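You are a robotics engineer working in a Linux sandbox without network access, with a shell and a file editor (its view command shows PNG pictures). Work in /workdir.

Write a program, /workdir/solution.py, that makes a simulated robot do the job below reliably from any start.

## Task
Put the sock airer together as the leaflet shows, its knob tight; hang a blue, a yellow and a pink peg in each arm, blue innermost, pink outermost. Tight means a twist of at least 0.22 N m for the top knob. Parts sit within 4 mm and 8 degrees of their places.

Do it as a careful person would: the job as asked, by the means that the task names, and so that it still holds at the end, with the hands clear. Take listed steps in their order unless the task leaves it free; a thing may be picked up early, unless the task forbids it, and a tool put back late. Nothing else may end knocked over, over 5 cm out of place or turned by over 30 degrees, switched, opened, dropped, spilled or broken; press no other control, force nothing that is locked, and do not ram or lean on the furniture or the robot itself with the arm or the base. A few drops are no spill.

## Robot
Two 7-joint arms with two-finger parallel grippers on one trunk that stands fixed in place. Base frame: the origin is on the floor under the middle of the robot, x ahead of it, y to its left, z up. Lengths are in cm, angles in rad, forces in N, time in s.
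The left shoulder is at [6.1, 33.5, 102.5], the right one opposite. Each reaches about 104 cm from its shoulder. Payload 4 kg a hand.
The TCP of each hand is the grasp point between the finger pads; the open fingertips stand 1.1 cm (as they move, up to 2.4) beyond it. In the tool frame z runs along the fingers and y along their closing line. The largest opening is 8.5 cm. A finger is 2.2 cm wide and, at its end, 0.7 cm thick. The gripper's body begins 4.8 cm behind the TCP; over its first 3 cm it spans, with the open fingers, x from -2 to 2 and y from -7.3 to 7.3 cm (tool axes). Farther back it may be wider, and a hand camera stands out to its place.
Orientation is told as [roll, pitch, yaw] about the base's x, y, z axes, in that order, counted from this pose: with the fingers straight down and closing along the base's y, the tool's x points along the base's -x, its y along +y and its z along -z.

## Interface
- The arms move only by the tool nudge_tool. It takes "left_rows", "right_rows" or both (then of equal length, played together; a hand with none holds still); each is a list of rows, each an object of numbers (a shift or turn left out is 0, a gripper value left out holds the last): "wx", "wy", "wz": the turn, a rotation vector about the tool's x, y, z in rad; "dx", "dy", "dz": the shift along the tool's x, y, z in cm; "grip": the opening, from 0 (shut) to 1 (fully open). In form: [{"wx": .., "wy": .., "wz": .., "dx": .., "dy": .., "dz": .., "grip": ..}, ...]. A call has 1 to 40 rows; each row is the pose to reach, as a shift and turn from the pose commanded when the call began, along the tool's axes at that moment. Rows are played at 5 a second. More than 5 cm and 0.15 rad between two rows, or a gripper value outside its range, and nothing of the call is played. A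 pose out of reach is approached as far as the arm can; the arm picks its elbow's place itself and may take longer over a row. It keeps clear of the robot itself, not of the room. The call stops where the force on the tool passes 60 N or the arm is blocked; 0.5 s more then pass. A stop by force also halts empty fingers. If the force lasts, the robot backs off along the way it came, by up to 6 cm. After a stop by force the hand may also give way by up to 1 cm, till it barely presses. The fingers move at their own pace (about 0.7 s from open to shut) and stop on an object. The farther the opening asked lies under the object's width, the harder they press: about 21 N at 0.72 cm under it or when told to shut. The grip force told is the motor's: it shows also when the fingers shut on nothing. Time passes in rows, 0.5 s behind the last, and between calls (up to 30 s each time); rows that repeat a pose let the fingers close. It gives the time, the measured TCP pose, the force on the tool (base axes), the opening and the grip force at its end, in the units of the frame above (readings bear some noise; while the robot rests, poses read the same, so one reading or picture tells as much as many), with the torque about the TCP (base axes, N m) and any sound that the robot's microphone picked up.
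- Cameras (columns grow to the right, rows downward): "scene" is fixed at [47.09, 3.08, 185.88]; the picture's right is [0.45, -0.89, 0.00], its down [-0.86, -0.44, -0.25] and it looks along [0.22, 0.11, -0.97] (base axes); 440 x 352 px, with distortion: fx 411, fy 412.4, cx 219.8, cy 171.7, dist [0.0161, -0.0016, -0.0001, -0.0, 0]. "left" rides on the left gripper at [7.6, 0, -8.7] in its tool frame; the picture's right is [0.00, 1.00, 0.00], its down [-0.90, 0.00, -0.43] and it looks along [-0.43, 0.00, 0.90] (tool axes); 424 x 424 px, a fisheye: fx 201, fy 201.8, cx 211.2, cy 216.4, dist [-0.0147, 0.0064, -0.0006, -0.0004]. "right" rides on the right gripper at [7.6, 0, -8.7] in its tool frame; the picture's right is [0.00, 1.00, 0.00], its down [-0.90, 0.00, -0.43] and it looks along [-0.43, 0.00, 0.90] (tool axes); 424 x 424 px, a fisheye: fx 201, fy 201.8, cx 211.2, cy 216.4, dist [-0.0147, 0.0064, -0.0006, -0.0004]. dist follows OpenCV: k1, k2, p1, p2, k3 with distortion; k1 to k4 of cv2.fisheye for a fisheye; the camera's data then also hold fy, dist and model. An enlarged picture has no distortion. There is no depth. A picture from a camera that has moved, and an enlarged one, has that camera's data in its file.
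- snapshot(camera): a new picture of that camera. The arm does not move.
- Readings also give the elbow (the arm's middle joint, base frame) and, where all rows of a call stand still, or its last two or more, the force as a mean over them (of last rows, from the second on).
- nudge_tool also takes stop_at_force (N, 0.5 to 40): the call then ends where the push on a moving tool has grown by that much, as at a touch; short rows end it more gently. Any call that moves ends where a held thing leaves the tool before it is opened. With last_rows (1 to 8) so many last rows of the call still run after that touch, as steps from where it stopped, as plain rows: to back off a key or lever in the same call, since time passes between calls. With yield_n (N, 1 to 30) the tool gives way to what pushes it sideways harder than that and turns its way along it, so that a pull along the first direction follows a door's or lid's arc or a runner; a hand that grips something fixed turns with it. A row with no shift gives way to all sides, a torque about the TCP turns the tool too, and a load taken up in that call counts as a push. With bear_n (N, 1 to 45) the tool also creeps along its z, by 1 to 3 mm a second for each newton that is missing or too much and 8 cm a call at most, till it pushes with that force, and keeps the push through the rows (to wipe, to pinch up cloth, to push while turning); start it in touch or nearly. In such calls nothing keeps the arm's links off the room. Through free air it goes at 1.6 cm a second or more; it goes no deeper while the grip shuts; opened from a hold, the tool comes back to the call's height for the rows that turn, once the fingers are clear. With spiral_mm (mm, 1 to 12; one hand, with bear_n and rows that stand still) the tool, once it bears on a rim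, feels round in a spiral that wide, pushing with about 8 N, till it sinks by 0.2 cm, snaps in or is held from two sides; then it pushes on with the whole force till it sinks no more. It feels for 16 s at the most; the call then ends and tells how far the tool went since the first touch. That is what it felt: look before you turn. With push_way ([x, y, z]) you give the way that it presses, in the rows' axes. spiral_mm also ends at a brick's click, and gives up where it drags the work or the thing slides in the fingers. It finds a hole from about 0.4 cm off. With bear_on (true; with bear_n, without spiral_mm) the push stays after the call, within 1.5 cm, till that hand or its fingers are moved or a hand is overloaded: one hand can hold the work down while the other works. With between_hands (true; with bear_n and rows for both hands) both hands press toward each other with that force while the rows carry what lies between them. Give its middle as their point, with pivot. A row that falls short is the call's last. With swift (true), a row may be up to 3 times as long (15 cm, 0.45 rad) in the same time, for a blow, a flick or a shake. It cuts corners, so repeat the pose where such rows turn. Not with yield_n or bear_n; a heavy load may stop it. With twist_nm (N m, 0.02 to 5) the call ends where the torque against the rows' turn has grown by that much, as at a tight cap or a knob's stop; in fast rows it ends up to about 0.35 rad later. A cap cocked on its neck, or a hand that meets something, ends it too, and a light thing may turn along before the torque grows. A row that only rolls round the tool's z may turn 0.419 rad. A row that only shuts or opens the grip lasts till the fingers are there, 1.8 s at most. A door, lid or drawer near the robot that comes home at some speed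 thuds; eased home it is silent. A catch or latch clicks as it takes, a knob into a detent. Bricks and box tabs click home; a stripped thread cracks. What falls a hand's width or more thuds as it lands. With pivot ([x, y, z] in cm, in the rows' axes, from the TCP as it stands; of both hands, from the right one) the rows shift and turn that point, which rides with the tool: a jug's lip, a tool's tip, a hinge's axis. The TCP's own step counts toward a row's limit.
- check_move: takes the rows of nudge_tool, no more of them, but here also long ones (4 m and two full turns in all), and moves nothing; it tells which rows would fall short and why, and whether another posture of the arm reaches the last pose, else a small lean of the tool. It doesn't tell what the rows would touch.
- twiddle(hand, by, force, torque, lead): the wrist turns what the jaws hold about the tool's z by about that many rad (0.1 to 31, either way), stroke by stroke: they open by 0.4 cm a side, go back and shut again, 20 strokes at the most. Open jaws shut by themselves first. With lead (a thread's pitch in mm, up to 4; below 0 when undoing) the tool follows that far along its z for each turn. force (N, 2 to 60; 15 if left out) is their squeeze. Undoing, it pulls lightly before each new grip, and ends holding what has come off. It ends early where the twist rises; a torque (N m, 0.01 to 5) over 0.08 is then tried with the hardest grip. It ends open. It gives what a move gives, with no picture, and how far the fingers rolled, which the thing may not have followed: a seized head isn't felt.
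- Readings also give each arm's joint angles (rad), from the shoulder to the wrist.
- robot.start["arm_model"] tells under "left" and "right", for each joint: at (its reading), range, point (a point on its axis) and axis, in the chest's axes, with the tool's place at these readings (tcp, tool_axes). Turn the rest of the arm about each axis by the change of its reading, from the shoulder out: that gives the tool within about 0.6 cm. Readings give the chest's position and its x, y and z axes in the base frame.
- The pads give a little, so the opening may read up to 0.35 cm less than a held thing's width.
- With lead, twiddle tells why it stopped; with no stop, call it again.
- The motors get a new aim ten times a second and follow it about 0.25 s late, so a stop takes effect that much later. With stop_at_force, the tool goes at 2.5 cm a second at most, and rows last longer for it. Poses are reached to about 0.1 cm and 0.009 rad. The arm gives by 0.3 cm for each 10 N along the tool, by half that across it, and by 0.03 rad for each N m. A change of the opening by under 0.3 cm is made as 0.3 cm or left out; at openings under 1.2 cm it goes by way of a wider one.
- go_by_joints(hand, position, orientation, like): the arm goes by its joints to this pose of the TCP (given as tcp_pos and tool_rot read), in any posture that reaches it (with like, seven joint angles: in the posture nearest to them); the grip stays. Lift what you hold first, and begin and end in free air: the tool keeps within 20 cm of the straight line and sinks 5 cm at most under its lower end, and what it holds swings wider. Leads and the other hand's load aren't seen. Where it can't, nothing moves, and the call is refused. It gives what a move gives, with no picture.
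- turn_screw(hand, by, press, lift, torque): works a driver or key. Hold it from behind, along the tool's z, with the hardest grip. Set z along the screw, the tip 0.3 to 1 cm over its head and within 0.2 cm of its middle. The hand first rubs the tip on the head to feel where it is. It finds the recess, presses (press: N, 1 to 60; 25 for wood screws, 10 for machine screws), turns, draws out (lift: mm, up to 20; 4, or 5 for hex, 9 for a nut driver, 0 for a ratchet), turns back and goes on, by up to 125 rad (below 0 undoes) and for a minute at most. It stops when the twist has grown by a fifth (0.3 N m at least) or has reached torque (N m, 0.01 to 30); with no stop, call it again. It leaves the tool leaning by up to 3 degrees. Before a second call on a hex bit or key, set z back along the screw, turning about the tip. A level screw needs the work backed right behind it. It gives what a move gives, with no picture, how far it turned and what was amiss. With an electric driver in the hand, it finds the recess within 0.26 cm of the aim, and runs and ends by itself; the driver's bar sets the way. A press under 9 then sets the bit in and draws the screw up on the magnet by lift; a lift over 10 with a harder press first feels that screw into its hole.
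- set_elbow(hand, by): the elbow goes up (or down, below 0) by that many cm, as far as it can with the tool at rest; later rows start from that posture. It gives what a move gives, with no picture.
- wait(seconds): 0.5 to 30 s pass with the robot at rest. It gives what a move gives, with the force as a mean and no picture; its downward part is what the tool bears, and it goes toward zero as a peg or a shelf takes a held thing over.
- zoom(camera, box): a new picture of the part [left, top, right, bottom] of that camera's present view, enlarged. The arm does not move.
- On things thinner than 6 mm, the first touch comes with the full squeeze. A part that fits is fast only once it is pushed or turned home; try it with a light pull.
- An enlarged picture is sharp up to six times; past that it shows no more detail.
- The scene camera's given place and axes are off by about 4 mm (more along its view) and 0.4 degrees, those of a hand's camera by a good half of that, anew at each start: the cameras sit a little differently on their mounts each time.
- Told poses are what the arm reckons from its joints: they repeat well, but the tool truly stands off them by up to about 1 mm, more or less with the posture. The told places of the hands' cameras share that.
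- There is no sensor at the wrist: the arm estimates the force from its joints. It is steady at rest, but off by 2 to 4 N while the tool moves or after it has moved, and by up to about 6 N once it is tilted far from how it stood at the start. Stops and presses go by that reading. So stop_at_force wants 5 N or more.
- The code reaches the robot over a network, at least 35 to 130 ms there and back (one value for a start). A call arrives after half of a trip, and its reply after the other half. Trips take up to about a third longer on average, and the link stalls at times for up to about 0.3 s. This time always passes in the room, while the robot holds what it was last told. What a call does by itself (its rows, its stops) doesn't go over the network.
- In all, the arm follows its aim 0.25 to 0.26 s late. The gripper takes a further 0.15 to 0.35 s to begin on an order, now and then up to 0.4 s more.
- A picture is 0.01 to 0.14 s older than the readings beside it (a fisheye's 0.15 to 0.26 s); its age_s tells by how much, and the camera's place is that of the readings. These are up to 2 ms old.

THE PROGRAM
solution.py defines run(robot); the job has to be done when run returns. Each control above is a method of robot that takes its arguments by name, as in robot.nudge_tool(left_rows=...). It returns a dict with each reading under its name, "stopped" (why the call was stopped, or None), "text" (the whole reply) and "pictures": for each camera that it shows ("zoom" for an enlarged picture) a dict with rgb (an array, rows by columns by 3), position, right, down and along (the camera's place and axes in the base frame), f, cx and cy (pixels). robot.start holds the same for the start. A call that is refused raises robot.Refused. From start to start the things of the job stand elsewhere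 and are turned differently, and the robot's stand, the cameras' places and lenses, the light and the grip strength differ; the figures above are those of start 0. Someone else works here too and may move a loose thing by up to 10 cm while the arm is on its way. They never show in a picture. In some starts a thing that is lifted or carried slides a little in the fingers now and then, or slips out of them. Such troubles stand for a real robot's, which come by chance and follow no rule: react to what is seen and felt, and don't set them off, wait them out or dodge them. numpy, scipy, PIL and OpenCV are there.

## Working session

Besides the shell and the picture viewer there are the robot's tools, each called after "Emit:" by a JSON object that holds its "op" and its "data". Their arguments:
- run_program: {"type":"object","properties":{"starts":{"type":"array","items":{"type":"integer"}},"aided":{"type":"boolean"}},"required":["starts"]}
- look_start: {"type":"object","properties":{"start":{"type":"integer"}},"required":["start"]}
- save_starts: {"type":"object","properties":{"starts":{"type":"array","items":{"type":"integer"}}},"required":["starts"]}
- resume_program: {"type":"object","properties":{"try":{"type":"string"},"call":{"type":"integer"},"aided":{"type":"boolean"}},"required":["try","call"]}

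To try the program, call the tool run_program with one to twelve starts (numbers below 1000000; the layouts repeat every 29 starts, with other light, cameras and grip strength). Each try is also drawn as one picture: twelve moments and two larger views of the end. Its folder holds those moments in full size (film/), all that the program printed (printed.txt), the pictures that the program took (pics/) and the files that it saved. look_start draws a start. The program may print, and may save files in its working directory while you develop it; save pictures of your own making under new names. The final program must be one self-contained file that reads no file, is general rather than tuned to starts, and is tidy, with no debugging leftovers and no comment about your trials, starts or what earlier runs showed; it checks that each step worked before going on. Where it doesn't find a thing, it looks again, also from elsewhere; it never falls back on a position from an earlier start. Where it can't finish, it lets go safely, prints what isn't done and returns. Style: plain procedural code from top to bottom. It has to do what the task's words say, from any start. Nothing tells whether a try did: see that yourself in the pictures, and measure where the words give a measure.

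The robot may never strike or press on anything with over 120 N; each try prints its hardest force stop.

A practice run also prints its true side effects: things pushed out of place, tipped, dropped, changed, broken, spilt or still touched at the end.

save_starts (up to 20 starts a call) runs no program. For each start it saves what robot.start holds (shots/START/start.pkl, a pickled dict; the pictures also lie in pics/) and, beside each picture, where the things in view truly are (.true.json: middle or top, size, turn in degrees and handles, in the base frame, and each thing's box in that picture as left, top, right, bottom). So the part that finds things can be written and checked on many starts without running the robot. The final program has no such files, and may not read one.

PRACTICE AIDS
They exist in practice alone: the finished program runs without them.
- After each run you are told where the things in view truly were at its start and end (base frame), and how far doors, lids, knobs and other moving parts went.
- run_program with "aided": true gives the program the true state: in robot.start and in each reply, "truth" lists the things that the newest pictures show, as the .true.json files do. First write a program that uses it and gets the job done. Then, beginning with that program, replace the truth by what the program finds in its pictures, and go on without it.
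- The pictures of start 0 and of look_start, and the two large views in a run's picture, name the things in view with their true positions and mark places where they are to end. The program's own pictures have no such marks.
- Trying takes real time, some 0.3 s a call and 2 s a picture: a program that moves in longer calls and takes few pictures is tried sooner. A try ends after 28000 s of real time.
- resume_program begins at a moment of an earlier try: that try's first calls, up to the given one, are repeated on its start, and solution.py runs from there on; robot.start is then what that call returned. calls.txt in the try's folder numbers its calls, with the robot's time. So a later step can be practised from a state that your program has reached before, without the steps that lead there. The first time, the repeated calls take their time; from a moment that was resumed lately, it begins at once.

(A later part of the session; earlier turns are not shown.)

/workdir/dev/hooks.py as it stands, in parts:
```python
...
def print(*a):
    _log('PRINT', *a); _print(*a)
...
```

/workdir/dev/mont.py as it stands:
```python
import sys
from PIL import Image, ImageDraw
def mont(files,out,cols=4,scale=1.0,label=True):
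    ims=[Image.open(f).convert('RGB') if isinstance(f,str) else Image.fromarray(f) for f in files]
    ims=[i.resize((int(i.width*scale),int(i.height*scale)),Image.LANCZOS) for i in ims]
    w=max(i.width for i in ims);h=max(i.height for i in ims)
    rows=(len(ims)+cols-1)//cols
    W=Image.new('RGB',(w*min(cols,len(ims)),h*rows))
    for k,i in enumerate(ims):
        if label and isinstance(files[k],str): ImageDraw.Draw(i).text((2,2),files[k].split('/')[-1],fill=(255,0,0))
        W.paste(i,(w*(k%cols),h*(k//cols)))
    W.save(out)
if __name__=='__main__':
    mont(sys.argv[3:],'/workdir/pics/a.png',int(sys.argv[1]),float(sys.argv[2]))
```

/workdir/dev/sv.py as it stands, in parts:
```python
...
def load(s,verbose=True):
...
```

```bash
cd /workdir && cat src/50_plan* src/60_move*
```

```text
# ---------------------------------------------------------------- choosing grasps

FINGER_ROOM = 0.9
HOVER = pose((0, 0, -6))
HANDOVER_COST = 4.0
# How many like positions a part has in its seat, and how far above the seat it first meets its host.
SYMMETRY = {"foot": 1, "post": 4, "hub": 4, "arm": 1, "knob": 12, "peg": 2}
ENTRY = {"foot": 0.0, "post": 3.0, "hub": 4.4, "arm": 2.0, "knob": 1.4, "peg": 4.6}


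def fan(site, closing, inward, width, depths, most_lean, cost=0.0, room=FINGER_ROOM):
    """Grasps that lean about the closing line; the fingers pass the site by depth in the inward direction."""
    grasps = []
    for lean, depth, side in itertools.product(np.arange(-most_lean, most_lean + 1, 15) * DEG, depths, (1, -1)):
        along = turn(lean * closing) @ inward
        tip = site + inward * (depth - 0.45 - 0.65 * abs(np.sin(lean))) + 0.45 * along
        rotation = np.c_[side * np.cross(closing, along), side * closing, along]
        grasps.append((pose(tip - fingertip(width) * along, rotation), width, width + room, cost))
    return grasps


def grasp_list(kind):
    sideways = [(X, Y), (X, -Y), (Y, X), (Y, -X)]
    if kind == "foot":
        fans = [fan(3.7 * Z, closing, -Z, 3.2, [1.2], 45) for closing in (X, Y)]
    elif kind == "post":
        fans = [fan(12.5 * Z, closing, -Z, 1.6, [1.3], 30) for closing in (X, Y)]
        fans += [fan(z * Z, *way, 1.6, [0.65, 1.3], 60) for way in sideways for z in (3, 7.5, 11.5)]
    elif kind == "hub":
        fans = [fan(aside * np.cross(closing, Z), closing, inward, 5.6, [0.2, 0.8], 60, abs(aside))
                for closing in (X, Y) for inward in (Z, -Z) for aside in (-1.6, 0, 1.6)]
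        fans += [fan(0 * Z, *way, 5.6, [-0.8], 30, 1.0) for way in sideways]
    elif kind == "knob":
        fans = [fan(0.8 * Z, turn(Z * angle * DEG) @ X, inward, 4.05, [0.55], 75)
                for angle in range(15, 180, 30) for inward in (Z, -Z)]
    elif kind == "peg":
        fans = [fan(-0.7 * Z, Y, -Z, 1.4, [0.45], 60), fan(-0.7 * Z, X, -Z, 2.0, [0.15, 0.45], 60, 0.5)]
        for closing, inward in sideways:
            fans.append(fan(-0.6 * Z, closing, inward, closing @ (2.0, 1.4, 0), [0.5], 60, 0.7))
            fans.append(fan(-4.4 * Z, closing, inward, closing @ (1.4, 0.9, 0), [0.35, 0.6], 60, 0.5))
    else:
        fans = [fan(x * X, Y, inward, 2.2, [0.25, 0.6, 1.1], 75)
                for x in (-5.2, -4.4, -3.4, 0, 3.4, 5.6) for inward in (Z, -Z)]
        fans += [fan(x * X, Y, inward, 2.2, [0.2, 0.5], 30, 0.7, 0.5) for x in range(-6, 7) for inward in (Z, -Z)]
        fans += [fan(x * X, Z, inward, 0.8, [-0.2, 0.3, 0.9], 60) for x in (-3.9, 0, 3.4, 6) for inward in (Y, -Y)]
        fans += [fan(TENON * X - 1.5 * Z, *way, 1.0, [0.45], 45, 1.0) for way in sideways + [(X, Z), (Y, Z)]]
        for skew, x, side in itertools.product((-0.6, -0.3, 0.3, 0.6), (-5.8, -4.6, 0, 5.6), (1, -1)):
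            _, across, up = turn(X * skew).T
            fans.append(fan(x * X, across, side * up, 2.2, [0.6], 30, 6 * abs(skew), 1.1))
            fans.append(fan(x * X, up, side * across, 0.8, [0.4], 30, 6 * abs(skew), 1.8))
            fans.append(fan(x * X, turn(Z * skew) @ Y, side * Z, 2.2, [0.25], 45, 8 * abs(skew), 1 + 3 * abs(skew)))
    return sum(fans, [])


def grasp_table(kind, grasps):
    """The grasps as arrays, with the hand's boxes in the part's frame and costs for holding and for seating."""
    poses, widths, openings, costs = map(np.array, zip(*grasps))
    solids = SHAPES[kind]["solids"]
    hands = np.array([placed(where, hand_solids(opening, width)) for where, width, opening, _ in grasps])
    pad = np.array([(x, 0, -z) for x in np.linspace(-0.95, 0.95, 8) for z in np.arange(0.05, 3, 0.1)])
    points = np.array([apply(where, pad + fingertip(width) * Z) for where, width in zip(poses, widths)])
    local = np.einsum("bak,gpbk->gpba", solids[:, 6:].reshape(-1, 3, 3), points[:, :, None] - solids[:, :3])
    contact = 6.6 * (np.abs(local) < solids[:, 3:6]).all(3).any(2).mean(1)
    palm = gaps(hands[:, 8], solids, 1.0)
    holding = np.where(palm > 0.2, costs + (1.1 / (contact + 0.1)) ** 2, np.inf)

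    lean = np.arccos(np.clip(-poses[:, 2, 2], -1, 1))
    spot = TENON * X * (kind == "arm")
    lever = length((points[:, 95] - spot)[:, :2])
    camera = (poses @ (7.6, 0, -8.7, 1))[:, :2] - spot[:2]
    # The camera should see the end that goes in; an arm's tenon shows from its own side only.
    blindness = np.clip(1 + camera[:, 0] / 6, 0, 1) * 2 if kind == "arm" else np.clip(1 - length(camera) / 7.5, 0, 1)
    seating = (lean / (55 * DEG)) ** 2 + (lever / 2.5) ** 2 + (1.8 if kind == "peg" else 1.2) * blindness
    by_the_shank = (kind == "peg") & (points[:, 95, 2] < -2)
    return {"poses": poses, "widths": widths, "openings": openings, "hands": hands, "holding": holding,
            "seating": np.where((lean < 80 * DEG) & ~by_the_shank, seating, np.inf)}


def obstacles(*subjects):
    """The table, the leaflet behind the boards and all things but the subjects, as boxes."""
    leaflet = placed(bench_frame(), boxes((-34, 34, 37, 70, 0, 10), (-34, 34, 39, 70, 0, 45)))
    known = [thing for thing in things("loose", "fitted", "missing", "fixed") if thing not in subjects]
    return np.concatenate([TABLE_TOP, leaflet, solids_of(known)])


def bench_frame():
    """Midway between the two racks, with x along them and y away from the robot."""
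    first, second = (thing["pose"] for thing in state["things"] if thing["kind"] == "board")
    return blend(first, second, 0.5)


def exposure(poses):
    """How likely a part that slips out of the fingers at these poses is to go over the table's edge."""
    places = apply(inverse(bench_frame()), poses[..., :3, 3])
    return np.clip(1 - (places[..., 1] + 6) / (4 + 0.5 * np.abs(places[..., 2])), 0, 1) ** 2


def crowding(hands, solids):
    """A cost for how near each of several sets of the hand's boxes comes to the solids."""
    margins = np.array([0, 0, 0.1, 0.15] * 2 + [0.5] * 6)
    room = gaps(hands.reshape(-1, 15), solids, 1.3).reshape(-1, len(margins)) - margins
    costs = (0.7 * np.exp(-np.maximum(room, 0) / 0.09) + 0.2 * np.maximum(0.8 - room, 0) + 8 * np.maximum(-room, 0))
    return np.where(room.min(1, initial=1) > -0.45, costs.sum(1), np.inf)


def stance_costs(table, where, solids, base, rise):
    """For each hand and grasp, the cost of holding a part there, and of coming and going."""
    poses = where @ table["poses"]
    costs = np.array([base + strain(hand, poses) + 0.2 * strain(hand, shifted(poses, Z * rise))
                      + 0.1 * strain(hand, poses @ pose(-3 * Z)) for hand in HANDS])
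    open_ones = np.isfinite(costs).any(0)
    costs[:, open_ones] += crowding(table["hands"][open_ones], placed(inverse(where), solids))
    return costs


def picking_costs(part, solids=None):
    table = state["grasps"][part["kind"]]
    lean = np.arccos(np.clip(-(part["pose"] @ table["poses"])[:, 2, 2], -1, 1))
    base = np.where(lean < 85 * DEG, table["holding"] + part["shunned"] + (lean / (70 * DEG)) ** 2, np.inf)
    return stance_costs(table, part["pose"], obstacles(part) if solids is None else solids, base, 3)


def like_poses(kind, where):
    return [where @ spin(2 * np.pi * k / SYMMETRY[kind]) for k in range(SYMMETRY[kind])]


def seating_costs(part, where, table):
    """For each like position in the seat, each hand and each grasp, the cost of putting the part in."""
    return np.array([stance_costs(table, one, obstacles(part), table["seating"], ENTRY[part["kind"]] + 1.5)
                     for one in like_poses(part["kind"], where)])


def meeting_poses(kind):
    """Poses over the table in which a part might pass from hand to hand."""
    spots = apply(bench_frame(), [(x, 12, 0) for x in range(-36, 37, 12)])
    spots = sorted(spots, key=lambda spot: max(length(spot - SHOULDER[hand]) for hand in HANDS))[:3]
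    turns = Rotation.random(250, random_state=0).as_matrix()
    return np.array([pose(spot + Z * height - rotation @ SHAPES[kind]["middle"], rotation)
                     for spot in spots for height in (20, 30) for rotation in turns])


def meeting_strain(hand, meetings, grasp):
    """The strain of holding the part at each meeting, with the wrist on its own side and well up."""
    poses = meetings @ grasp
    wrists = wrist_of(hand, poses) + SHOULDER[hand]
    aside = SIDE[hand] * np.cross(unit(meetings[:, :3, 3] * (1, 1, 0)), wrists)[:, 2]
    cost = strain(hand, poses) + 0.2 * strain(hand, poses @ HOVER) + 0.3 * (1 + poses[:, 2, 2]) ** 2
    return np.where((aside > 8) & (wrists[:, 2] > 88), cost + 0.01 * (meetings[:, 2, 3] - 90), np.inf)


def best_handover(part, giver, table, before, after):
    """The cheapest way to pass a part on: its cost, the giver's and taker's grasps, and the meeting pose.

    before holds the costs so far for the giver's grasps in table, after those to come for the taker's.
    """
    taking, meetings, solids = state["grasps"][part["kind"]], meeting_poses(part["kind"]), obstacles(part)
    after = after + taking["holding"] + part["shunned"] + HANDOVER_COST
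    takers = np.argsort(after)[:min(np.isfinite(after).sum(), 120)]
    strains = np.array([meeting_strain(OTHER[giver], meetings, grasp) for grasp in taking["poses"][takers]])
    best = np.inf, None, None, None
    for given in np.argsort(before):
        if before[given] + after.min() + 0.5 >= best[0]:
            break
        costs = before[given] + after[takers] + crowding(taking["hands"][takers], grown(table["hands"][given], 0.6))
        fitting = np.nonzero(costs < best[0])[0]
        costs = costs[fitting, None] + strains[fitting] + meeting_strain(giver, meetings, table["poses"][given])
        for row, meeting in zip(*np.unravel_index(np.argsort(costs, None)[:200], costs.shape)):
            if costs[row, meeting] >= best[0]:
                break
            taken = takers[fitting[row]]
            if clearance(placed(meetings[meeting], np.r_[table["hands"][given], taking["hands"][taken]]), solids) > 3:
                best = costs[row, meeting], given, taken, meetings[meeting]
    return best


def passing_costs(part, giver, after):
    """For a spread of the giver's grasps, the rough cost of passing the part on and having it seated."""
    table = state["grasps"][part["kind"]]
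    takers = np.argsort(after + table["holding"])[:25]
    costs = np.full(len(table["poses"]), np.inf)
    firm = np.nonzero(table["holding"] < 1.5)[0]
    for given in np.random.default_rng(0).permutation(firm)[:250]:
        nearness = crowding(table["hands"][takers], grown(table["hands"][given], 0.8))
        costs[given] = HANDOVER_COST + 1.5 + np.min((after + table["holding"])[takers] + nearness)
    return costs


def best_way(part, where, table, before):
    """How to get a part into its seat from grasps with these costs so far: straight, or by the other hand."""
    totals = before + seating_costs(part, where, table)
    position, side, grasp = np.unravel_index(totals.argmin(), totals.shape)
    best = {"cost": totals.min(), "hand": HANDS[side], "grasp": grasp, "position": position, "meeting": None}
    if part["kind"] == "foot" or best["cost"] < before.min() + HANDOVER_COST + 1.5:
        return best
    after = seating_costs(part, where, state["grasps"][part["kind"]]).min(0)
    for passes, (side, hand) in itertools.product((1, 2), enumerate(HANDS)):
        if before[side].min() + passes * (HANDOVER_COST + 1) + after[(side + passes) % 2].min() < best["cost"]:
            onward = after[1 - side] if passes == 1 else passing_costs(part, OTHER[hand], after[side])
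            cost, grasp, taken, meeting = best_handover(part, hand, table, before[side], onward)
            if cost < best["cost"]:
                best = {"cost": cost, "hand": hand, "grasp": grasp, "taken": taken, "meeting": meeting}
    return best


def cheapest_pairing(costs):
    """The least sum of costs[..., part, seat] that gives each part a seat, and the seats in that order."""
    parts, seats = costs.shape[-2:]
    orders = np.array(list(itertools.permutations(range(seats), parts)))
    sums = costs[..., np.arange(parts), orders].sum(-1)
    return sums.min(-1), orders[sums.argmin(-1)]


def pair_costs(picking, seating):
    """The cost for each part and seat; where no one grasp serves both, that of a handover."""
    straight = (picking[:, None] + seating[..., None, :, :, :]).min((-1, -2))
    passed = picking.min((1, 2))[:, None] + seating.min((-1, -2))[..., None, :] + HANDOVER_COST + 2
    return np.minimum(np.minimum(straight, passed), 99)


def next_pair(parts, seats):
    """Shares like parts out among their seats, and gives the pair that gains least by waiting."""
    kind, homes = parts[0]["kind"], [seat_pose(seat) for seat in seats]
    seating = np.array([seating_costs(parts[0], home, state["grasps"][kind]).min(0) for home in homes])
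    in_the_end = np.r_[obstacles(*parts), placed(homes, SHAPES[kind]["solids"])]
    now, later = (pair_costs(np.array([picking_costs(part, solids) for part in parts]), seating)
                  for solids in (None, in_the_end))
    order = cheapest_pairing(now)[1]
    first = (now - 0.8 * later)[np.arange(len(parts)), order].argmin()
    return parts[first], seats[order[first]]


def building_site(foot):
    """A free place for the foot, well on the table, from which the hands reach the knob and all slots best."""
    table, solids = state["grasps"]["peg"], obstacles(foot)[1:]
    picking = np.array([picking_costs(peg) for peg in things("loose", "missing") if peg["colour"] == "pink"])
    upright = np.nonzero(np.isfinite(table["seating"]) & (table["widths"] == 1.4) & (table["holding"] < 0.7))[0]
    slots = np.array([like_poses("peg", spin(k * np.pi / 2) @ pose((13.2, 0, 20.1))) for k in range(4)])
    on_arms = np.array([[spin(k * np.pi / 2) @ facing((2.8, 0, 23), np.pi, lean * DEG) for lean in (-30, 0, 30)]
                        for k in range(4)])
    sites = [(-0.5, foot["pose"])]
    for x, y in itertools.product(range(-8, 9, 2), range(3, 16, 2)):
        spot = bench_frame() @ pose((x, y, TABLE - BOARD))
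        path = steps(foot["pose"], pose(spot[:3, 3], foot["pose"][:3, :3]), 2)
        room = clearance(placed(path, SHAPES["foot"]["solids"]), solids)
        if room > 0.7:
            sites += [(0.5 / room, spot @ spin(yaw * DEG)) for yaw in range(0, 90, 15)]

    def cost(site):
        extra, where = site
        aside = apply(inverse(bench_frame()), where[:3, 3])[0]
        poses = shifted((where @ slots)[:, :, None] @ table["poses"][upright], 6 * Z)
        seating = np.stack([strain(hand, poses).min(1) + table["seating"][upright] for hand in HANDS], 1)
        top = where[:3, 3] + 25 * Z
        turning = min(strain(hand, facing(top, heading_of(hand, top))) for hand in HANDS)
        pegging = cheapest_pairing(pair_costs(picking[..., upright], seating))[0]
        arming = np.min([strain(hand, where @ on_arms) for hand in HANDS], (0, 2), initial=6).sum()
        return extra + min(turning, 50) + 0.4 * pegging + 0.25 * arming + (aside / 6) ** 2 + 7 * exposure(poses).mean()

    return min(sites, key=cost)[1]


def seat_pose(seat):
    return seat["host"]["part"]["pose"] @ seat["offset"]


def list_seats():
    """The leaflet's steps: each seat names the part that it takes, and lies at an offset on an earlier one."""
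    def seat(name, host, offset):
        height = host["height"] + offset[2, 3] if host else TABLE
        return {"name": name, "host": host, "offset": offset, "height": height, "part": None, "done": False}

    foot = seat("foot", None, None)
    post = seat("post", foot, pose(2.2 * Z))
    hub = seat("hub", post, pose(14.6 * Z))
    arms = [seat("arm", hub, spin(k * np.pi / 2) @ pose((8, 0, 1.5))) for k in range(4)]
    pegs = [seat(f"{colour} peg", arm, pose((x, 0, 1.8))) for colour, x in SLOTS.items() for arm in arms]
    return [foot, post, hub, *arms, seat("knob", hub, pose(1.9 * Z)), *pegs]


# ---------------------------------------------------------------- moving about

HEIGHTS = (0, 82, 88, 94, 100, 106, 112)


def body_of(hand):
    """A gripper and its load as boxes in the tool's frame."""
    load = state["load"][hand]
    carried = placed(load["hold"], SHAPES[load["part"]["kind"]]["solids"]) if load else NO_BOXES
    return np.r_[hand_solids(reading(hand, "opening")), carried]


def cheapest_path(hand, paths):
    """Of several paths, that which is short, easy on the arm and clear of everything, and its cost."""
    other = OTHER[hand]
    body, solids = body_of(hand), np.r_[obstacles(), limbs(other)[:2], placed(tool(other), body_of(other))]

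    def cost(path):
        room = gaps(placed(path, body), solids, 2.5).reshape(len(path), -1).min(1)
        awkward = np.minimum(strain(hand, np.array(path)), 100)
        risk = exposure(np.array(path)) if state["load"][hand] else 0
        return np.sum(0.02 + 0.1 * (2.5 - room) ** 3 + 10 * (room < 0) + 0.02 * awkward + 0.3 * risk)

    return min(((path, cost(path)) for path in paths), key=lambda pair: pair[1])


def ways_out(hand, start, height):
    """Paths that back off, along the tool or away from the table's edge, and then rise to a height."""
    offsets = [-back * start[:3, 2] for back in (0, 7, 14)]
    if state["load"][hand]:
        offsets += [inward * bench_frame()[:3, 1] + 1.5 * Z for inward in (5, 10)]
    bends = [drawn_in(hand, shifted(start, offset)) for offset in offsets]
    tops = [drawn_in(hand, shifted(bend, Z * max(height - bend[2, 3], 0))) for bend in bends]
    return [[start] + steps(start, bend, 1) + steps(bend, top, 1) for bend, top in zip(bends, tops)]


def route(hand, goal, heights):
    """The three legs, up, across and down, of the best way to a pose."""
    best, least = None, np.inf
    for height in heights:
        (up, first), (down, last) = (cheapest_path(hand, ways_out(hand, end, height))
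                                     for end in (state["aim"][hand], goal))
        if first + last < least:
            across, middle = cheapest_path(hand, [sweep(hand, up[-1], down[-1], way) for way in (False, True)])
            if first + middle + last < least:
                best, least = (up, across, down[::-1]), first + middle + last
    return best


def travel_by_joints(hand, goal):
    """Rises, swings over and comes down again; tells whether that worked."""
    up, _, down = route(hand, goal, HEIGHTS[-1:])
    follow(hand, thinned(up))
    across = tool(hand)[2, 3] > 100 and swing_over(hand, down[0])
    if not across and tool(hand)[2, 3] > 100 and swing_over(hand, shifted(rest_pose(hand, 45 * DEG), 6 * Z)):
        across = swing_over(hand, down[0])
    return across and follow(hand, down[:1] + thinned(down))


def travel_by_rows(hand, goal):
    up, across, down = route(hand, goal, HEIGHTS)
    rows = sum((thinned(leg) + leg[-1:] for leg in (up, across, down) if len(leg) > 3 or leg is across), [])
    within_reach = np.isfinite(strain(hand, np.array(across)))
    return within_reach[within_reach[:15].argmax():].all() and follow(hand, rows)


def travel(hand, goal):
    """Takes the tool to a pose; an arm that is contorted, or can't follow the way there, goes by its joints."""
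    ways = (travel_by_joints, travel_by_rows) if is_contorted(hand) else (travel_by_rows, travel_by_joints)
    if not any(way(hand, goal) for way in ways):
        raise Setback(f"the {hand} hand did not get where it was sent")
    slide(hand, goal)


def settle(hand, goal):
    """Goes a short way to a pose, and corrects the aim until the readings agree with it."""
    slide(hand, goal, 1.2)
    for _ in range(2):
        distance, angle = apart(goal, tool(hand))
        if distance > 0.03 or angle > 0.004:
            follow(hand, [state["aim"][hand] @ inverse(tool(hand)) @ goal] * 3)


def withdraw(hand, distance):
    """Takes an open hand slowly away from what lies between its fingers."""
    start = state["aim"][hand]
    ends = [drawn_in(hand, shifted(start, distance * unit(share * Z - (1 - share) * start[:3, 2])))
            for share in (0, 0.5, 1)]
    glide(hand, cheapest_path(hand, [steps(start, end, 1.1) for end in ends])[0])


def park(hand, outward=85 * DEG):
    if apart(rest_pose(hand, outward), tool(hand))[0] > 2:
        travel(hand, rest_pose(hand, outward))


# ---------------------------------------------------------------- looking closely

IN_FINGERS = (0.2, 0.04, 0.2, 0.005, 0.1, 0.005)
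SLIPPED = (0.8, 0.04, 0.8, 0.01, 0.1, 0.01)
OFFERED = (0.4, 0.3, 0.4, 0.05, 0.1, 0.05)
ROLLED = (0.1, 0.1, 0.1, 0.1, 0.01, 0.003)
BUILT = (0.5, 0.5, 0.06, 0.015, 0.015, 0.08)
IN_SEAT = (0.08, 0.08, 0.5, 0.02, 0.02, 0.08)


def close_up(hand, thing, wider=0.0):
    """A view by the hand's camera that just holds a thing, or is wider by an angle."""
    eye, solids = camera_pose(hand)[:3, 3], solids_of([thing])
    rays = unit(corners(grown(solids, 1.0)).reshape(-1, 3) - eye)
    outermost = rays[(rays @ rays.mean(0)).argmin()]
    centre = unit(outermost + rays[(rays @ outermost).argmin()])
    angle = max(0.9 * np.arccos((rays @ centre).min()), 3.8 / length(corners(solids) - eye).min())
    return look(hand, eye + centre, np.tan(min(angle + wider, 0.75)))


def overlook(hand, point, leeway=0.0):
    """Surveys the table round a point with a hand's camera."""
    park(OTHER[hand])
    travel(hand, viewpoint(hand, point - 9 * turn(Z * heading_of(hand, point)) @ X))
    grip(hand, FULL_OPENING)
    survey(look(hand, point, 25, 16), leeway)


def align_by_fingers(hand, point):
    """Finds how the hand's camera sits on its mount, from the open fingers in front of the table."""
    park(OTHER[hand])
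    grip(hand, FULL_OPENING)
    travel(hand, viewpoint(hand, point))
    balance(look(hand, point, 25, 8), 1.0)
    view = look(hand, apply(tool(hand), -Z), 6.3, 31.7)
    return align(view, SHAPES["fingers"], tool(hand), 0.7, (0.3, 0.3, 0.3, 0.005, 0.005, 0.005))


def measure_loose(hand, part):
    if not find_again(part, close_up(hand, part)):
        part["status"] = "missing"
        raise Setback(f"the {part['name']} is not where it was")


def note_hold(part, match):
    if match.share > SEEN:
        holder = holder_of(part)
        part["pose"], state["load"][holder]["hold"] = match.pose, inverse(tool(holder)) @ match.pose


def measure_load(hand, part):
    """Finds with a hand's camera how a part sits in the fingers; the more it has slid, the clearer that must be."""
    holder, model, before = holder_of(part), SHAPES[part["kind"]], part["pose"]
    pads = tool(holder) @ pose((fingertip(state["load"][holder]["width"]) - 0.7) * Z)
    view = screened(close_up(hand, part), part)
    slack, layers = IN_FINGERS if hand == holder else OFFERED, layers_for(part, view)
    match = rated(model, fit(model, before, view, before, slack, pads, (6, 4, 2.5, 2)), view, layers)
    moved = locate(model, [before], view, layers, 0.7, slack, pads)
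    if moved.share > match.share + 0.035 and moved.evidence > match.evidence + 0.3:
        match = moved
    if match.share < 0.55:
        view = screened(close_up(hand, part, 0.2), part)
        guesses = [turned_about(pads, Y * swing, before) for swing in np.linspace(-1.5, 1.5, 31)]
        swung = locate(model, guesses, view, tinted(view, part["colour"], 0.06), 2.0, SLIPPED, pads)
        old, new = (rated(model, one.pose, view, layers_for(part, view)) for one in (match, swung))
        if new.share > max(old.share, match.share) + 0.12 and new.evidence > old.evidence + 1:
            match = new
    note_hold(part, match)


def measure_tenon(hand, arm):
    """The pads leave an arm rolled as it lay; its tenon, where the camera sees it, tells by how much."""
    root = arm["pose"] @ pose(TENON * X)
    if apply(inverse(root), camera_pose(hand)[:3, 3])[0] < -2.5:
        view = screened(look(hand, apply(root, -0.5 * Z), 5.0), arm)
        view.update(rgb=view["rgb"][100:300, 100:300].copy(), centre=view["centre"] - 100)
        guesses = [turned_about(root, X * roll, arm["pose"]) for roll in (0, -0.07, 0.07)]
        match = locate(SHAPES["arm"], guesses, view, tinted(view, "mint", 0.1), 0.2, ROLLED, root)
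        if apart(match.pose, arm["pose"])[1] < 0.16:
            note_hold(arm, match)


def not_found(part):
    """A fitted part that isn't seen is a setback, and the third time in a row it counts as gone."""
    part["misses"] += 1
    if part["misses"] > 2:
        lose(part)
    raise Setback(f"the {part['name']} is not where it was put")


def host_shape(seat):
    """The shape that tells where a seat is, and the things that it is made of."""
    host = seat["host"]["part"]
    return (SHAPES["hub on post"], [host, host["host"]]) if host["kind"] == "hub" else (SHAPES[host["kind"]], [host])


def measure_host(hand, seat):
    """Measures the part that has the seat."""
    model, pieces = host_shape(seat)
    host, slender = pieces[0], pieces[0]["kind"] == "post"
    if slender:
        measure_host(hand, seat["host"])
    yaw = np.arctan2(host["pose"][1, 0], host["pose"][0, 0])
    guess = pose([*host["pose"][:2, 3], seat["host"]["height"]], turn(Z * yaw))
    view = screened(close_up(hand, host), *pieces)
    match = locate(model, [guess], view, layers_for(host, view), 0.2 if slender else 1.0, BUILT, guess)
    if match.share < SEEN:
        not_found(host)
    host["misses"] = 0
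    relocate(host, match.pose)


def height_in_seat(hand, part, seat):
    """How far a part that has been let go stands above its place; infinite where it isn't seen there."""
    measure_host(hand, seat["host"] if part["kind"] == "hub" else seat)
    kind, home = part["kind"], seat_pose(seat)
    view = screened(close_up(hand, part), part)
    yaws = np.arange(0, 60, 15) * DEG if kind == "knob" else [0]
    guesses = [home @ pose(rise * Z) @ spin(yaw) for rise in np.arange(0, ENTRY[kind], 0.5) for yaw in yaws]
    match = locate(SHAPES[kind], guesses, view, layers_for(part, view), 0.4, IN_SEAT, home)
    return max(apply(inverse(home), match.pose[:3, 3])[2], 0) if match.share > SEEN else np.inf
```

```bash
cd /workdir && cat dev/hooks.py dev/build.py dev/lg dev/v.py dev/ed.py dev/lib.py dev/t9.py
```

```text
# ======================= development hooks
import pickle as _pk, time as _tm, traceback as _tb, base64 as _b64, zlib as _zl
np.set_printoptions(precision=2, suppress=True, linewidth=250)
_D = {'calls': 0, 'truth': [], 'n': 0, 'views': [], 't0': _tm.time(), 'states': [], 'match': None}
_logf = open('log.txt', 'w')
def _log(*a):
    _logf.write('%4d %6.0f ' % (_D['calls'], state.get('reading', {}).get('clock', 0)) + ' '.join(str(x) for x in a) + '\n'); _logf.flush()
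def _wrap(name):
    def deco(f):
        g = globals()[name]
        globals()[name] = lambda *a, **k: f(g, *a, **k)
    return deco
_print = print
def print(*a):
    _log('PRINT', *a); _print(*a)
@_wrap('call')
def _(g, name, **k):
    try: r = g(name, **k)
    except Exception as e:
        _D['calls'] += 1; _log('REFUSED', name, e); raise
    _D['calls'] += 1
    if name == 'zoom' and r.get('truth'): _D['truth'] = r['truth']
    h = k.get('hand') or ('left' if 'left_rows' in k else 'right')
    if r.get('stopped') or r.get('heard') or name in ('twiddle', 'go_by_joints') or 'twist_nm' in k:
        _log('  !', name, h, r.get('stopped'), r.get('heard'), r.get('fingers rolled', ''), r.get(h + '_tcp_pos'), 'F', r.get(h + '_force'), 'M', r.get(h + '_wrist_torque'))
    return r
_CEN = {'arm': (0, 0, -1), 'peg': (0, 0, -3), 'post': (0, 0, 8.95), 'foot': (0, 0, 2.6)}
def _err(t, W=None):
    W = t['pose'] if W is None else W
    m = apply(W, _CEN.get(t['kind'], (0, 0, 0))); tilt = np.arccos(np.clip(W[2, 2], -1, 1)) / DEG; yaw = np.arctan2(W[1, 0], W[0, 0]) / DEG
    s = '%s#%d %s y%.1f t%.1f' % (t['name'], t['number'], m, yaw, tilt)
    c = [u for u in _D['truth'] if t['kind'] in u['name'] and (t['kind'] != 'peg' or t['colour'] in u['name'])]
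    if c:
        u = min(c, key=lambda u: length(u['centre'] - m))
        if length(u['centre'] - m) < 3: s += ' ERR %s y%.0f t%.0f' % (m - u['centre'], (yaw - u['yaw'] + 45) % 90 - 45, tilt - u['tilt'])
    return s
@_wrap('locate')
def _(g, model, guesses, view, *a, **k):
    m = g(model, guesses, view, *a, **k); _D['match'] = model, m, view, guesses, a[1:]; return m
def _overlay(view, items):
    im = (255 * (np.clip(view['rgb'], 0, 255) / 255.) ** .8).astype('u1')
    for model, W in items:
        for u in visible_edges(model, W, view)[1]: cv2.circle(im, tuple(np.round(u * 16).astype(int).tolist()), 12, (255, 0, 0), -1, cv2.LINE_AA, 4)
    return im
def _keep(tag, t):
    if not _D['match']: return
    model, m, view, guesses, args = _D['match']; _D['match'] = None; _D['n'] += 1
    _log('  v%d' % _D['n'], tag, view['camera'], 'q%.2f e%.1f' % (m.share, m.evidence), _err(t, t['pose'] if tag == 'loose' else m.pose))
    _D['views'].append({'n': _D['n'], 'tag': tag, 'kind': t['kind'], 'colour': t['colour'], 'model': next((k for k, v in SHAPES.items() if v is model), None), 'match': tuple(m), 'guesses': guesses, 'args': args, 'truth': _D['truth'],
        'tool': tool(view['camera']), 'view': {**{k: v for k, v in view.items() if k not in ('rgb', 'chroma')}, 'jpg': cv2.imencode('.jpg', np.clip(view['rgb'] * .9, 0, 255).astype('u1'), [1, 97, cv2.IMWRITE_JPEG_SAMPLING_FACTOR, cv2.IMWRITE_JPEG_SAMPLING_FACTOR_444])[1]}})
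def _measured(name, tag, pick):
    @_wrap(name)
    def _(g, *a):
        t = pick(*a)
        try: r = g(*a)
        finally: _keep(tag, t)
        if tag == 'seated': _log('  rise %.2f' % r)
        return r
_measured('measure_loose', 'loose', lambda h, p: p)
_measured('measure_host', 'host', lambda h, s: s['host']['part'])
_measured('height_in_seat', 'seated', lambda h, p, s: p)
@_wrap('measure_load')
def _(g, h, p):
    L = state['load'][holder_of(p)]; a = L['hold']; r = g(h, p); _keep('load', p)
    d = pose(-1.5 * Z) @ L['hold'] @ inverse(a) @ pose(1.5 * Z); _log('     moved in hand', d[:3, 3], turn_vector(d[:3, :3]) / DEG, 'op', reading(h, 'opening')); return r
@_wrap('measure_tenon')
def _(g, h, p):
    a = p['pose']; _D['match'] = None; g(h, p)
    if _D['match']: _keep('tenon', p); _log('     rolled by %.1f' % (turn_vector((inverse(a) @ p['pose'])[:3, :3])[0] / DEG))
@_wrap('tamp')
def _(g, *a):
    r = g(*a); _log('  TAMP %.2f' % r); return r
@_wrap('survey')
def _(g, view, *a):
    t = _tm.process_time(); r = g(view, *a); _D['n'] += 1
    _log('survey s%d' % _D['n'], view['camera'], 'cpu %.0f' % (_tm.process_time() - t), 'missing', [t['name'] for t in things('missing')])
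    im = _overlay(dict(view, blockers=NO_BOXES), [(SHAPES[t['kind']], t['pose']) for t in things('loose', 'fitted')])
    cv2.imwrite('s%d.jpg' % _D['n'], im[..., ::-1], [1, 85])
    if things('missing'): _pk.dump(({**view, 'chroma': None, 'rgb': np.clip(view['rgb'], 0, 255).astype('u1')}, _frozen()), open('s%d.pkl' % _D['n'], 'wb'))
    return r
@_wrap('best_way')
def _(g, p, where, table, before):
    w = g(p, where, table, before); G = table['poses'][w['grasp']]
    _log('way', p['name'], w['hand'], 'cost %.1f' % w['cost'], 'HANDOVER' * (w['meeting'] is not None), 'g%d' % w['grasp'], 'at', G[:3, 3], 'z', G[:3, 2], 'y', G[:3, 1], 'hold %.1f' % table['holding'][w['grasp']]); return w
@_wrap('route')
def _(g, h, goal, heights):
    t = _tm.process_time(); r = g(h, goal, heights); path = sum(r, []); o = OTHER[h]
    room = gaps(placed(path, body_of(h)), np.r_[obstacles(), limbs(o)[:2], placed(tool(o), body_of(o))], 2.5).reshape(len(path), -1).min(1)
    if room.min() < min(1.2, room[0] - .1, room[-1] - .1) or room.min() < 0 or len(heights) == 1 or not np.isfinite(strain(h, np.array(path)).max()):
        _log('  route', h, 'n', [len(x) for x in r], 'room %.1f (%.1f %.1f)' % (room.min(), room[0], room[-1]), 'strain', [round(float(strain(h, np.array(x)).max()), 1) for x in r], 'cpu %.1f' % (_tm.process_time() - t))
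    return r
@_wrap('follow')
def _(g, h, path, **k):
    r = g(h, path, **k)
    if not r and not k: _log('  SHORT', h, path[-1][:3, 3], tool(h)[:3, 3], 'angle %.2f' % apart(path[-1], tool(h))[1], reading(h, 'joint angles'), np.array(posture(h, tool(h))), state['reading']['text'][:200].replace('\n', ' '))
    return r
@_wrap('press')
def _(g, h, goal, *a):
    r = g(h, goal, *a); L = state['load'][h]
    if L or not r: _log('  press', r, 'left', tool(h)[:3, 3] - goal[:3, 3], 'F', reading(h, 'force'), 'off seat %s' % (L['part']['pose'][:3, 3] - seat_pose(L['part']['seat'])[:3, 3]) if L and L['part'].get('seat') else '')
    return r
@_wrap('is_contorted')
def _(g, h):
    r = g(h)
    if r: _log('  CONTORTED', h, reading(h, 'joint angles'), plain_joints(h, tool(h)))
    return r
def _frozen():
    return _pk.dumps({k: v for k, v in state.items() if k not in ('robot', 'grasps', 'lens')})
@_wrap('do_step')
def _(g, seats):
    _log('STEP', len(_D['states']), seats[0]['name'], len(seats), 'real %.0f cpu %.0f' % (_tm.time() - _D['t0'], _tm.process_time()))
    _D['states'].append((_D['calls'], _frozen()))
    if len(_D['states']) > _MAXSTEPS: raise KeyboardInterrupt
    return g(seats)
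@_wrap('get_ready')
def _(g, *a):
    if not _RESUME: return g(*a)
    r = state['reading']; state.update(_pk.loads(_zl.decompress(_b64.b64decode(_RESUME)))); call('wait', seconds=.5)
@_wrap('wake')
def _(g, robot):
    if _RESUME and 'left_tcp_pos' not in robot.start: robot.start.update({k: v for k, v in robot.wait(seconds=.5).items() if k != 'pictures'})
    g(robot)
@_wrap('run')
def _(g, robot):
    try: g(robot)
    except KeyboardInterrupt: print('cut short')
    except Exception: print(_tb.format_exc()[-400:])
    _log('END real %.0f cpu %.0f' % (_tm.time() - _D['t0'], _tm.process_time()))
    _pk.dump({'views': _D['views'], 'states': _D['states']}, open('z.pkl', 'wb'))
"""build.py final | dev [maxsteps] [run step]"""
import sys,glob,pickle,zlib,base64
src=''.join(open(f).read() for f in sorted(glob.glob('/workdir/src/[0-9]*.py')))
if sys.argv[1]=='dev':
    res=''
    if len(sys.argv)>3:
        c,s=pickle.load(open(f'/workdir/runs/{sys.argv[3]}/z.pkl','rb'))['states'][int(sys.argv[4])]; print('call',c); res=base64.b64encode(zlib.compress(s)).decode()
    src+=open('/workdir/dev/hooks.py').read()+f'_MAXSTEPS={sys.argv[2] if len(sys.argv)>2 else 60}\n_RESUME={res!r}\n'
compile(src,'s','exec'); open('/workdir/solution.py','w').write(src)
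#!/bin/bash
# lg run from to
sed -E 's/nudge_tool (left|right) stopped in row ([0-9]+) \([a-z ]+\): /row \2 /; s/the force on the tool changed by as much as was asked.*tool got/FORCE/; s/ +/ /g; s/\[ /[/g; s/ \]/]/g' runs/$1/log.txt | awk -v a=$2 -v b=$3 '$1>=a && $1<=b' | grep -v "FORCE None" | awk '/moved in hand/{s=$0; gsub(/[][]/," ",s); n=split(s,f," "); if (f[6]^2+f[7]^2+f[8]^2<0.015 && f[9]^2+f[10]^2+f[11]^2<2.3) next} {print}' | cut -c1-${4:-190}
from lib import *
def views(run):
    out={}
    for r in pickle.load(open(f'/workdir/runs/{run}/z.pkl','rb'))['views']: out[r['n']]=r
    return out
def dec(r):
    v=dict(r['view']); v['rgb']=cv2.imdecode(v['jpg'],1).astype('f4')/.9; return v
def pic(r,s=1,W=None):
    v=dec(r); im=draw(v,[(SHAPES[r['model']],r['match'][2] if W is None else W)],s); cv2.putText(im,'%d %s %.2f'%(r['n'],r['tag'],r['match'][1]),(3,14),0,.5,(0,0,255),1); return im
if __name__=='__main__':
    s=float(sys.argv[1]); ims=[]
    for a in sys.argv[2:]:
        if 'start' in a: V=views(a)
        else: ims.append(pic(V[int(a)],s))
    mont(ims,'/workdir/pics/a.png',int(1700/400/s),1)
import glob
def sub(a,b,n=1):
    fs=[f for f in sorted(glob.glob('/workdir/src/[0-9]*.py'))+['/workdir/dev/hooks.py'] if a in open(f).read()]
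    assert len(fs)==1,(fs,a); s=open(fs[0]).read(); assert s.count(a)==n,(s.count(a),a); open(fs[0],'w').write(s.replace(a,b))
def func(name,new):
    import re
    for f in sorted(glob.glob('/workdir/src/[0-9]*.py')):
        s=open(f).read(); m=re.search(r'^def %s\(.*?(?=\n\n\n|\n*\Z)'%name,s,re.S|re.M)
        if m:
            new=new.strip('\n'); open(f,'w').write(s[:m.start()]+new+s[m.end()+(0 if new else 3):]); return
    raise KeyError(name)
import glob,pickle,sys,time,json
import numpy as np
np.set_printoptions(precision=3,suppress=True,linewidth=170)
for _f in sorted(glob.glob('/workdir/src/[0-9]*.py')):
    exec(compile(open(_f).read(),_f,'exec'))
sys.path.insert(0,'/workdir/dev')
from mont import mont
def zp(n): return pickle.load(open(glob.glob(f'/workdir/runs/{n}*')[0]+'/z.pkl','rb'))
def asview(p):
    return dict(rgb=cv2.GaussianBlur(p['rgb'].astype('f4'),(0,0),0.8),raw=p['rgb'],pose=pose(p['position'],Rotation.from_matrix(np.array([p['right'],p['down'],p['along']]).T).as_matrix()),f=p['f'],centre=np.array([p['cx'],p['cy']]),blockers=np.zeros((0,15)))
def draw(view,items,s=2,gamma=0.8):
    im=cv2.resize((255*(np.clip(view.get('raw',view['rgb']),0,255)/255.)**gamma).astype('u1'),None,fx=s,fy=s,interpolation=cv2.INTER_CUBIC)
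    for k,(model,T) in enumerate(items):
        _,px,n,o,_=visible_edges(model,T,view)
        for u,oo in zip(px,o): cv2.circle(im,tuple(np.round(((u+.5)*s-.5)*16).astype(int)),int(9*s),[(255,0,0),(0,0,255),(0,255,255)][k%3],-1,cv2.LINE_AA,4)
    return im
def tpose(t): return pose(t['centre'],turn(Z*t['yaw']*DEG))
def zs(name):
    z=pickle.load(open(f'/workdir/runs/{name}/z.pkl','rb'))
    for v in z.values(): v['rgb']=v['rgb'].astype('f4')
    return z
def u8(v): return np.clip(v['rgb'],0,255).astype('u1')
def wire(im,view,solids,s=1,col=(0,255,255),off=(0,0)):
    for c in corners(solids):
        p=((project(view,c)-off+.5)*s-.5)
        for i in range(8):
            for b in (1,2,4):
                if not i&b: cv2.line(im,tuple(np.round(p[i]*16).astype(int)),tuple(np.round(p[i|b]*16).astype(int)),col,1,cv2.LINE_AA,4)
    return im
def sub(view,c,r):
    u=project(view,np.array(c,float)); k=length(project(view,c+view['pose'][:3,0])-u); lo=np.maximum(u-r*k,0).astype(int); hi=(u+r*k).astype(int)
    return {**view,'rgb':view['rgb'][lo[1]:hi[1],lo[0]:hi[0]],'centre':view['centre']-lo}
from lib import *
import lib
_ll=lib.locate_lying
def ll(kind,g,view,*a):
    m=_ll(kind,g,view,*a); OUT.append('%s(%d) %.2f/%.0f t%.0f z%.1f'%(kind,len(g),m.share,m.evidence,np.arccos(np.clip(m.pose[2,2],-1,1))/DEG,m.pose[2,3])); return m
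lib.locate_lying=ll
ims=[]
for f in sys.argv[1:]:
    view,s=pickle.load(open(f,'rb')); state.update(pickle.loads(s)); view.pop('chroma'); view['rgb']=view['rgb'].astype('f4')
    OUT=[]; before=[t['name'] for t in things('missing')]; t0=time.time(); survey(view)
    print(f[8:],view['camera'],before,'->',[t['name'] for t in things('missing')],'%.0fs'%(time.time()-t0),'\n   ',' | '.join(OUT))
```

```bash
cd /workdir && grep -E "PRINT|STEP" runs/025_start86/log.txt | cut -c1-120 | tail -40; dev/lg 025_start86 640 760 170
```

```text
 160    306 STEP 4 arm 3 real 912 cpu 178
 191    362 STEP 5 arm 2 real 990 cpu 188
 237    436 STEP 6 arm 1 real 1088 cpu 203
 256    476 PRINT Trying again: the hub is not where it was put.
 284    485 STEP 7 arm 1 real 1178 cpu 228
 352    632 STEP 8 knob 1 real 1370 cpu 245
 467    814 PRINT Trying again: the knob has to be taken anew.
 495    821 STEP 9 knob 1 real 1657 cpu 287
 596   1173 STEP 10 blue peg 4 real 2061 cpu 305
 627   1222 STEP 11 blue peg 3 real 2123 cpu 310
 656   1267 STEP 12 blue peg 2 real 2186 cpu 315
 671   1310 PRINT Trying again: the blue peg is not where it was.
 699   1317 STEP 13 blue peg 2 real 2245 cpu 332
 712   1355 PRINT Trying again: the blue peg is not where it was.
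 742   1363 STEP 14 blue peg 2 real 2299 cpu 350
 747   1390 PRINT Trying again: the blue peg is not where it was.
 775   1398 STEP 15 blue peg 2 real 2351 cpu 371
 782   1434 PRINT Trying again: the blue peg is not where it was.
 815   1450 STEP 16 blue peg 2 real 2407 cpu 389
 829   1500 PRINT Trying again: the blue peg is not where it was.
 860   1512 STEP 17 blue peg 2 real 2471 cpu 408
 892   1597 PRINT Trying again: the left hand did not get where it was sent.
 932   1640 STEP 18 blue peg 2 real 2617 cpu 431
 980   1730 STEP 19 blue peg 1 real 2738 cpu 441
 990   1747 PRINT Trying again: no hand can take the blue peg.
1018   1757 STEP 20 blue peg 1 real 2784 cpu 455
1027   1786 PRINT Trying again: the blue peg is not where it was.
1057   1795 STEP 21 blue peg 1 real 2833 cpu 470
1063   1822 PRINT Trying again: the blue peg is not where it was.
1091   1829 STEP 22 blue peg 1 real 2887 cpu 492
1098   1858 PRINT Trying again: no hand can take the blue peg.
1131   1883 STEP 23 blue peg 1 real 2946 cpu 507
1136   1905 PRINT Trying again: the blue peg is not where it was.
1164   1912 STEP 24 blue peg 1 real 2981 cpu 518
1167   1930 PRINT Trying again: the blue peg is not where it was.
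1197   1939 STEP 25 blue peg 1 real 3025 cpu 540
1206   1970 PRINT Trying again: no hand can take the blue peg.
1234   1980 STEP 26 blue peg 1 real 3071 cpu 555
1238   2002 PRINT Trying again: the blue peg is not where it was.
1240   2009 PRINT Not done: blue peg, yellow peg, yellow peg, yellow peg, yellow peg, pink peg, pink peg, pink peg, pink
 641 1245 v150 load left q0.56 e2.0 blue peg#6 [70.5 16.16 95.04] y178.8 t3.4 ERR [-0.1 0.06 0.04] y-0 t2
 644 1249 v151 load left q0.57 e2.2 blue peg#6 [73.03 11.97 95.] y178.8 t0.3 ERR [-0.07 -0.03 -0.1] y-0 t-1
 648 1256 press None left [0.04 -0.01 4.56] F [0.4 -1.2 2.1] off seat [0.14 -0. 3.74]
 649 1256 v152 load left q0.57 e2.1 blue peg#6 [73.27 12. 92.85] y179.2 t0.1 ERR [-0.03 0. -0.05] y0 t-1
 650 1263 press None left [-0.02 -0.04 1.52] F [-1.1 -1.1 1.9] off seat [0.12 -0.04 -0.14]
 652 1263 v153 load left q0.56 e1.7 blue peg#6 [73.99 11.94 89.12] y179.3 t17.5 ERR [0.69 0.04 0.02] y0 t17
 655 1267 v154 host left q0.80 e17.7 arm#18 [75. 11.93 89.3] y-0.9 t0.1 ERR [-0. 0.03 -0.] y0 t0
 656 1267 v155 seated left q0.57 e1.7 blue peg#6 [73.18 11.93 89.29] y-1.8 t0.1 ERR [0.08 0.03 0.19] y-1 t-1
 656 1267 rise 0.19
 656 1267 STEP 12 blue peg 2 real 2186 cpu 315
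 656 1267 way blue peg right cost 7.5 HANDOVER g190 at [-1.87 0. -5.38] z [0.87 0. 0.5] y [0. 1. 0.] hold 0.7
 658 1276 route right n [3, 79, 3] room 2.5 (2.5 2.5) strain [0.0, inf, inf] cpu 0.5
 658 1276 route right n [8, 79, 33] room 2.5 (2.5 2.5) strain [0.0, 3.5, inf] cpu 0.1
 660 1285 ! go_by_joints right None None [57.01, -17.57, 111.94] F [-1.5, -1.5, -1.8] M [0.28, -0.35, 0.02]
 665 1291 v156 loose right q0.44 e0.8 blue peg#8 [64.16 -16.61 75.9] y-85.5 t180.0 ERR [0.06 -0.11 -0.] y-1 t180
 665 1291 way blue peg right cost 7.7 HANDOVER g269 at [1.39 0. -6.1] z [-0.5 0. 0.87] y [-0. -1. -0.] hold 0.8
 665 1291 CONTORTED right [0.08 1.06 -0.58 2.38 2.63 1.46 -2.76] [0.53 0.93 0. 2.39 0. -1.22 -0.89]
 665 1291 route right n [33, 90, 30] room 2.5 (2.5 2.5) strain [inf, 3.5, 1.1] cpu 0.1
 667 1305 ! go_by_joints right None None [64.47, -20.95, 111.93] F [1.1, -1.3, -0.9] M [0.54, 0.0, -0.17]
 671 1310 v157 loose right q0.42 e1.0 blue peg#8 [64.16 -16.61 75.9] y-85.5 t180.0 ERR [0.06 -0.11 -0.] y-1 t180
 671 1310 PRINT Trying again: the blue peg is not where it was.
 699 1317 survey s158 scene cpu 12 missing []
 699 1317 STEP 13 blue peg 2 real 2245 cpu 332
 699 1317 way blue peg right cost 7.7 HANDOVER g132 at [0. 1.69 -5.78] z [0. -0.71 0.71] y [1. 0. 0.] hold 1.0
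 703 1341 v159 loose right q0.47 e1.1 blue peg#7 [64.72 -25.48 75.9] y-175.4 t180.0
 703 1341 way blue peg right cost 8.1 HANDOVER g128 at [0. 1.39 -6.1] z [0. -0.5 0.87] y [1. 0. 0.] hold 1.0
 706 1345 v160 loose right q0.47 e1.2 blue peg#7 [64.69 -25.48 75.9] y-176.0 t180.0
 710 1352 press None left [-0.01 -0.01 -0.03] F [1. 0.8 -2.3] 
 711 1352 v161 loose right q0.52 e1.4 blue peg#7 [64.69 -25.48 75.9] y-176.0 t180.0
 712 1355 PRINT Trying again: the blue peg is not where it was.
 742 1363 survey s162 scene cpu 12 missing []
 742 1363 STEP 14 blue peg 2 real 2299 cpu 350
 742 1363 way blue peg right cost 8.8 HANDOVER g129 at [0. 1.39 -6.1] z [0. -0.5 0.87] y [-1. -0. -0.] hold 1.0
 747 1390 v163 loose right q0.33 e0.3 blue peg#7 [64.75 -26.07 75.84] y-173.0 t172.2
 747 1390 PRINT Trying again: the blue peg is not where it was.
```

```bash
cd /workdir && grep -E "survey" runs/025_start86/log.txt | cut -c1-160 | head; cat > dev/t10.py <<'E'
from lib import *
z=pickle.load(open(f'/workdir/runs/{sys.argv[1]}/z.pkl','rb'))
for k in map(int,sys.argv[3:]):
    s=pickle.loads(z['states'][k][1])
    print(k,[(t['number'],t['status'],t['standing'],t['pose'][:3,3].round(1).tolist(),round(t['pose'][2,2],1)) for t in s['things'] if sys.argv[2] in t['name']])
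E
cd dev && python t10.py 025_start86 blue 0 7 9 12; ls ../runs/025_start86 | head -50
```

```text
  30     19 survey s1 scene cpu 43 missing []
  41     62 survey s2 left cpu 5 missing []
  54     84 survey s3 right cpu 29 missing ['blue peg']
 284    485 survey s66 scene cpu 16 missing []
 495    821 survey s116 scene cpu 17 missing []
 699   1317 survey s158 scene cpu 12 missing []
 742   1363 survey s162 scene cpu 12 missing []
 775   1398 survey s164 scene cpu 18 missing []
 815   1450 survey s166 scene cpu 15 missing []
 860   1512 survey s169 scene cpu 14 missing []
0 [(5, 'loose', True, [63.1, 32.0, 78.9], np.float64(1.0)), (6, 'loose', True, [63.1, 48.7, 78.9], np.float64(1.0)), (7, 'missing', False, [63.8, -18.1, 72.9], np.float64(-1.0)), (8, 'loose', False, [64.0, -25.2, 73.1], np.float64(-1.0))]
7 [(5, 'loose', True, [63.0, 31.9, 78.9], np.float64(1.0)), (6, 'loose', True, [63.0, 48.7, 78.9], np.float64(1.0)), (7, 'loose', False, [64.7, -25.6, 72.9], np.float64(-1.0)), (8, 'loose', False, [64.1, -17.2, 72.9], np.float64(-1.0))]
9 [(5, 'loose', True, [63.0, 31.9, 78.9], np.float64(1.0)), (6, 'loose', True, [63.0, 48.7, 78.9], np.float64(1.0)), (7, 'loose', False, [64.9, -25.6, 72.9], np.float64(-1.0)), (8, 'loose', False, [64.1, -17.2, 72.9], np.float64(-1.0))]
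12 [(5, 'fitted', True, [60.8, 12.2, 92.1], np.float64(1.0)), (6, 'fitted', True, [73.2, 12.0, 92.1], np.float64(1.0)), (7, 'loose', False, [64.9, -25.6, 72.9], np.float64(-1.0)), (8, 'loose', False, [64.1, -17.2, 72.9], np.float64(-1.0))]
calls.txt
film
film.png
log.txt
printed.txt
s1.jpg
s116.jpg
s158.jpg
s162.jpg
s164.jpg
s166.jpg
s169.jpg
s177.jpg
s193.jpg
s193.pkl
s194.jpg
s197.jpg
s199.jpg
s2.jpg
s200.jpg
s200.pkl
s201.jpg
s203.jpg
s205.jpg
s206.jpg
s206.pkl
s207.jpg
s3.jpg
s3.pkl
s66.jpg
solution.py
z.pkl
```

View /workdir/runs/025_start86/s1.jpg

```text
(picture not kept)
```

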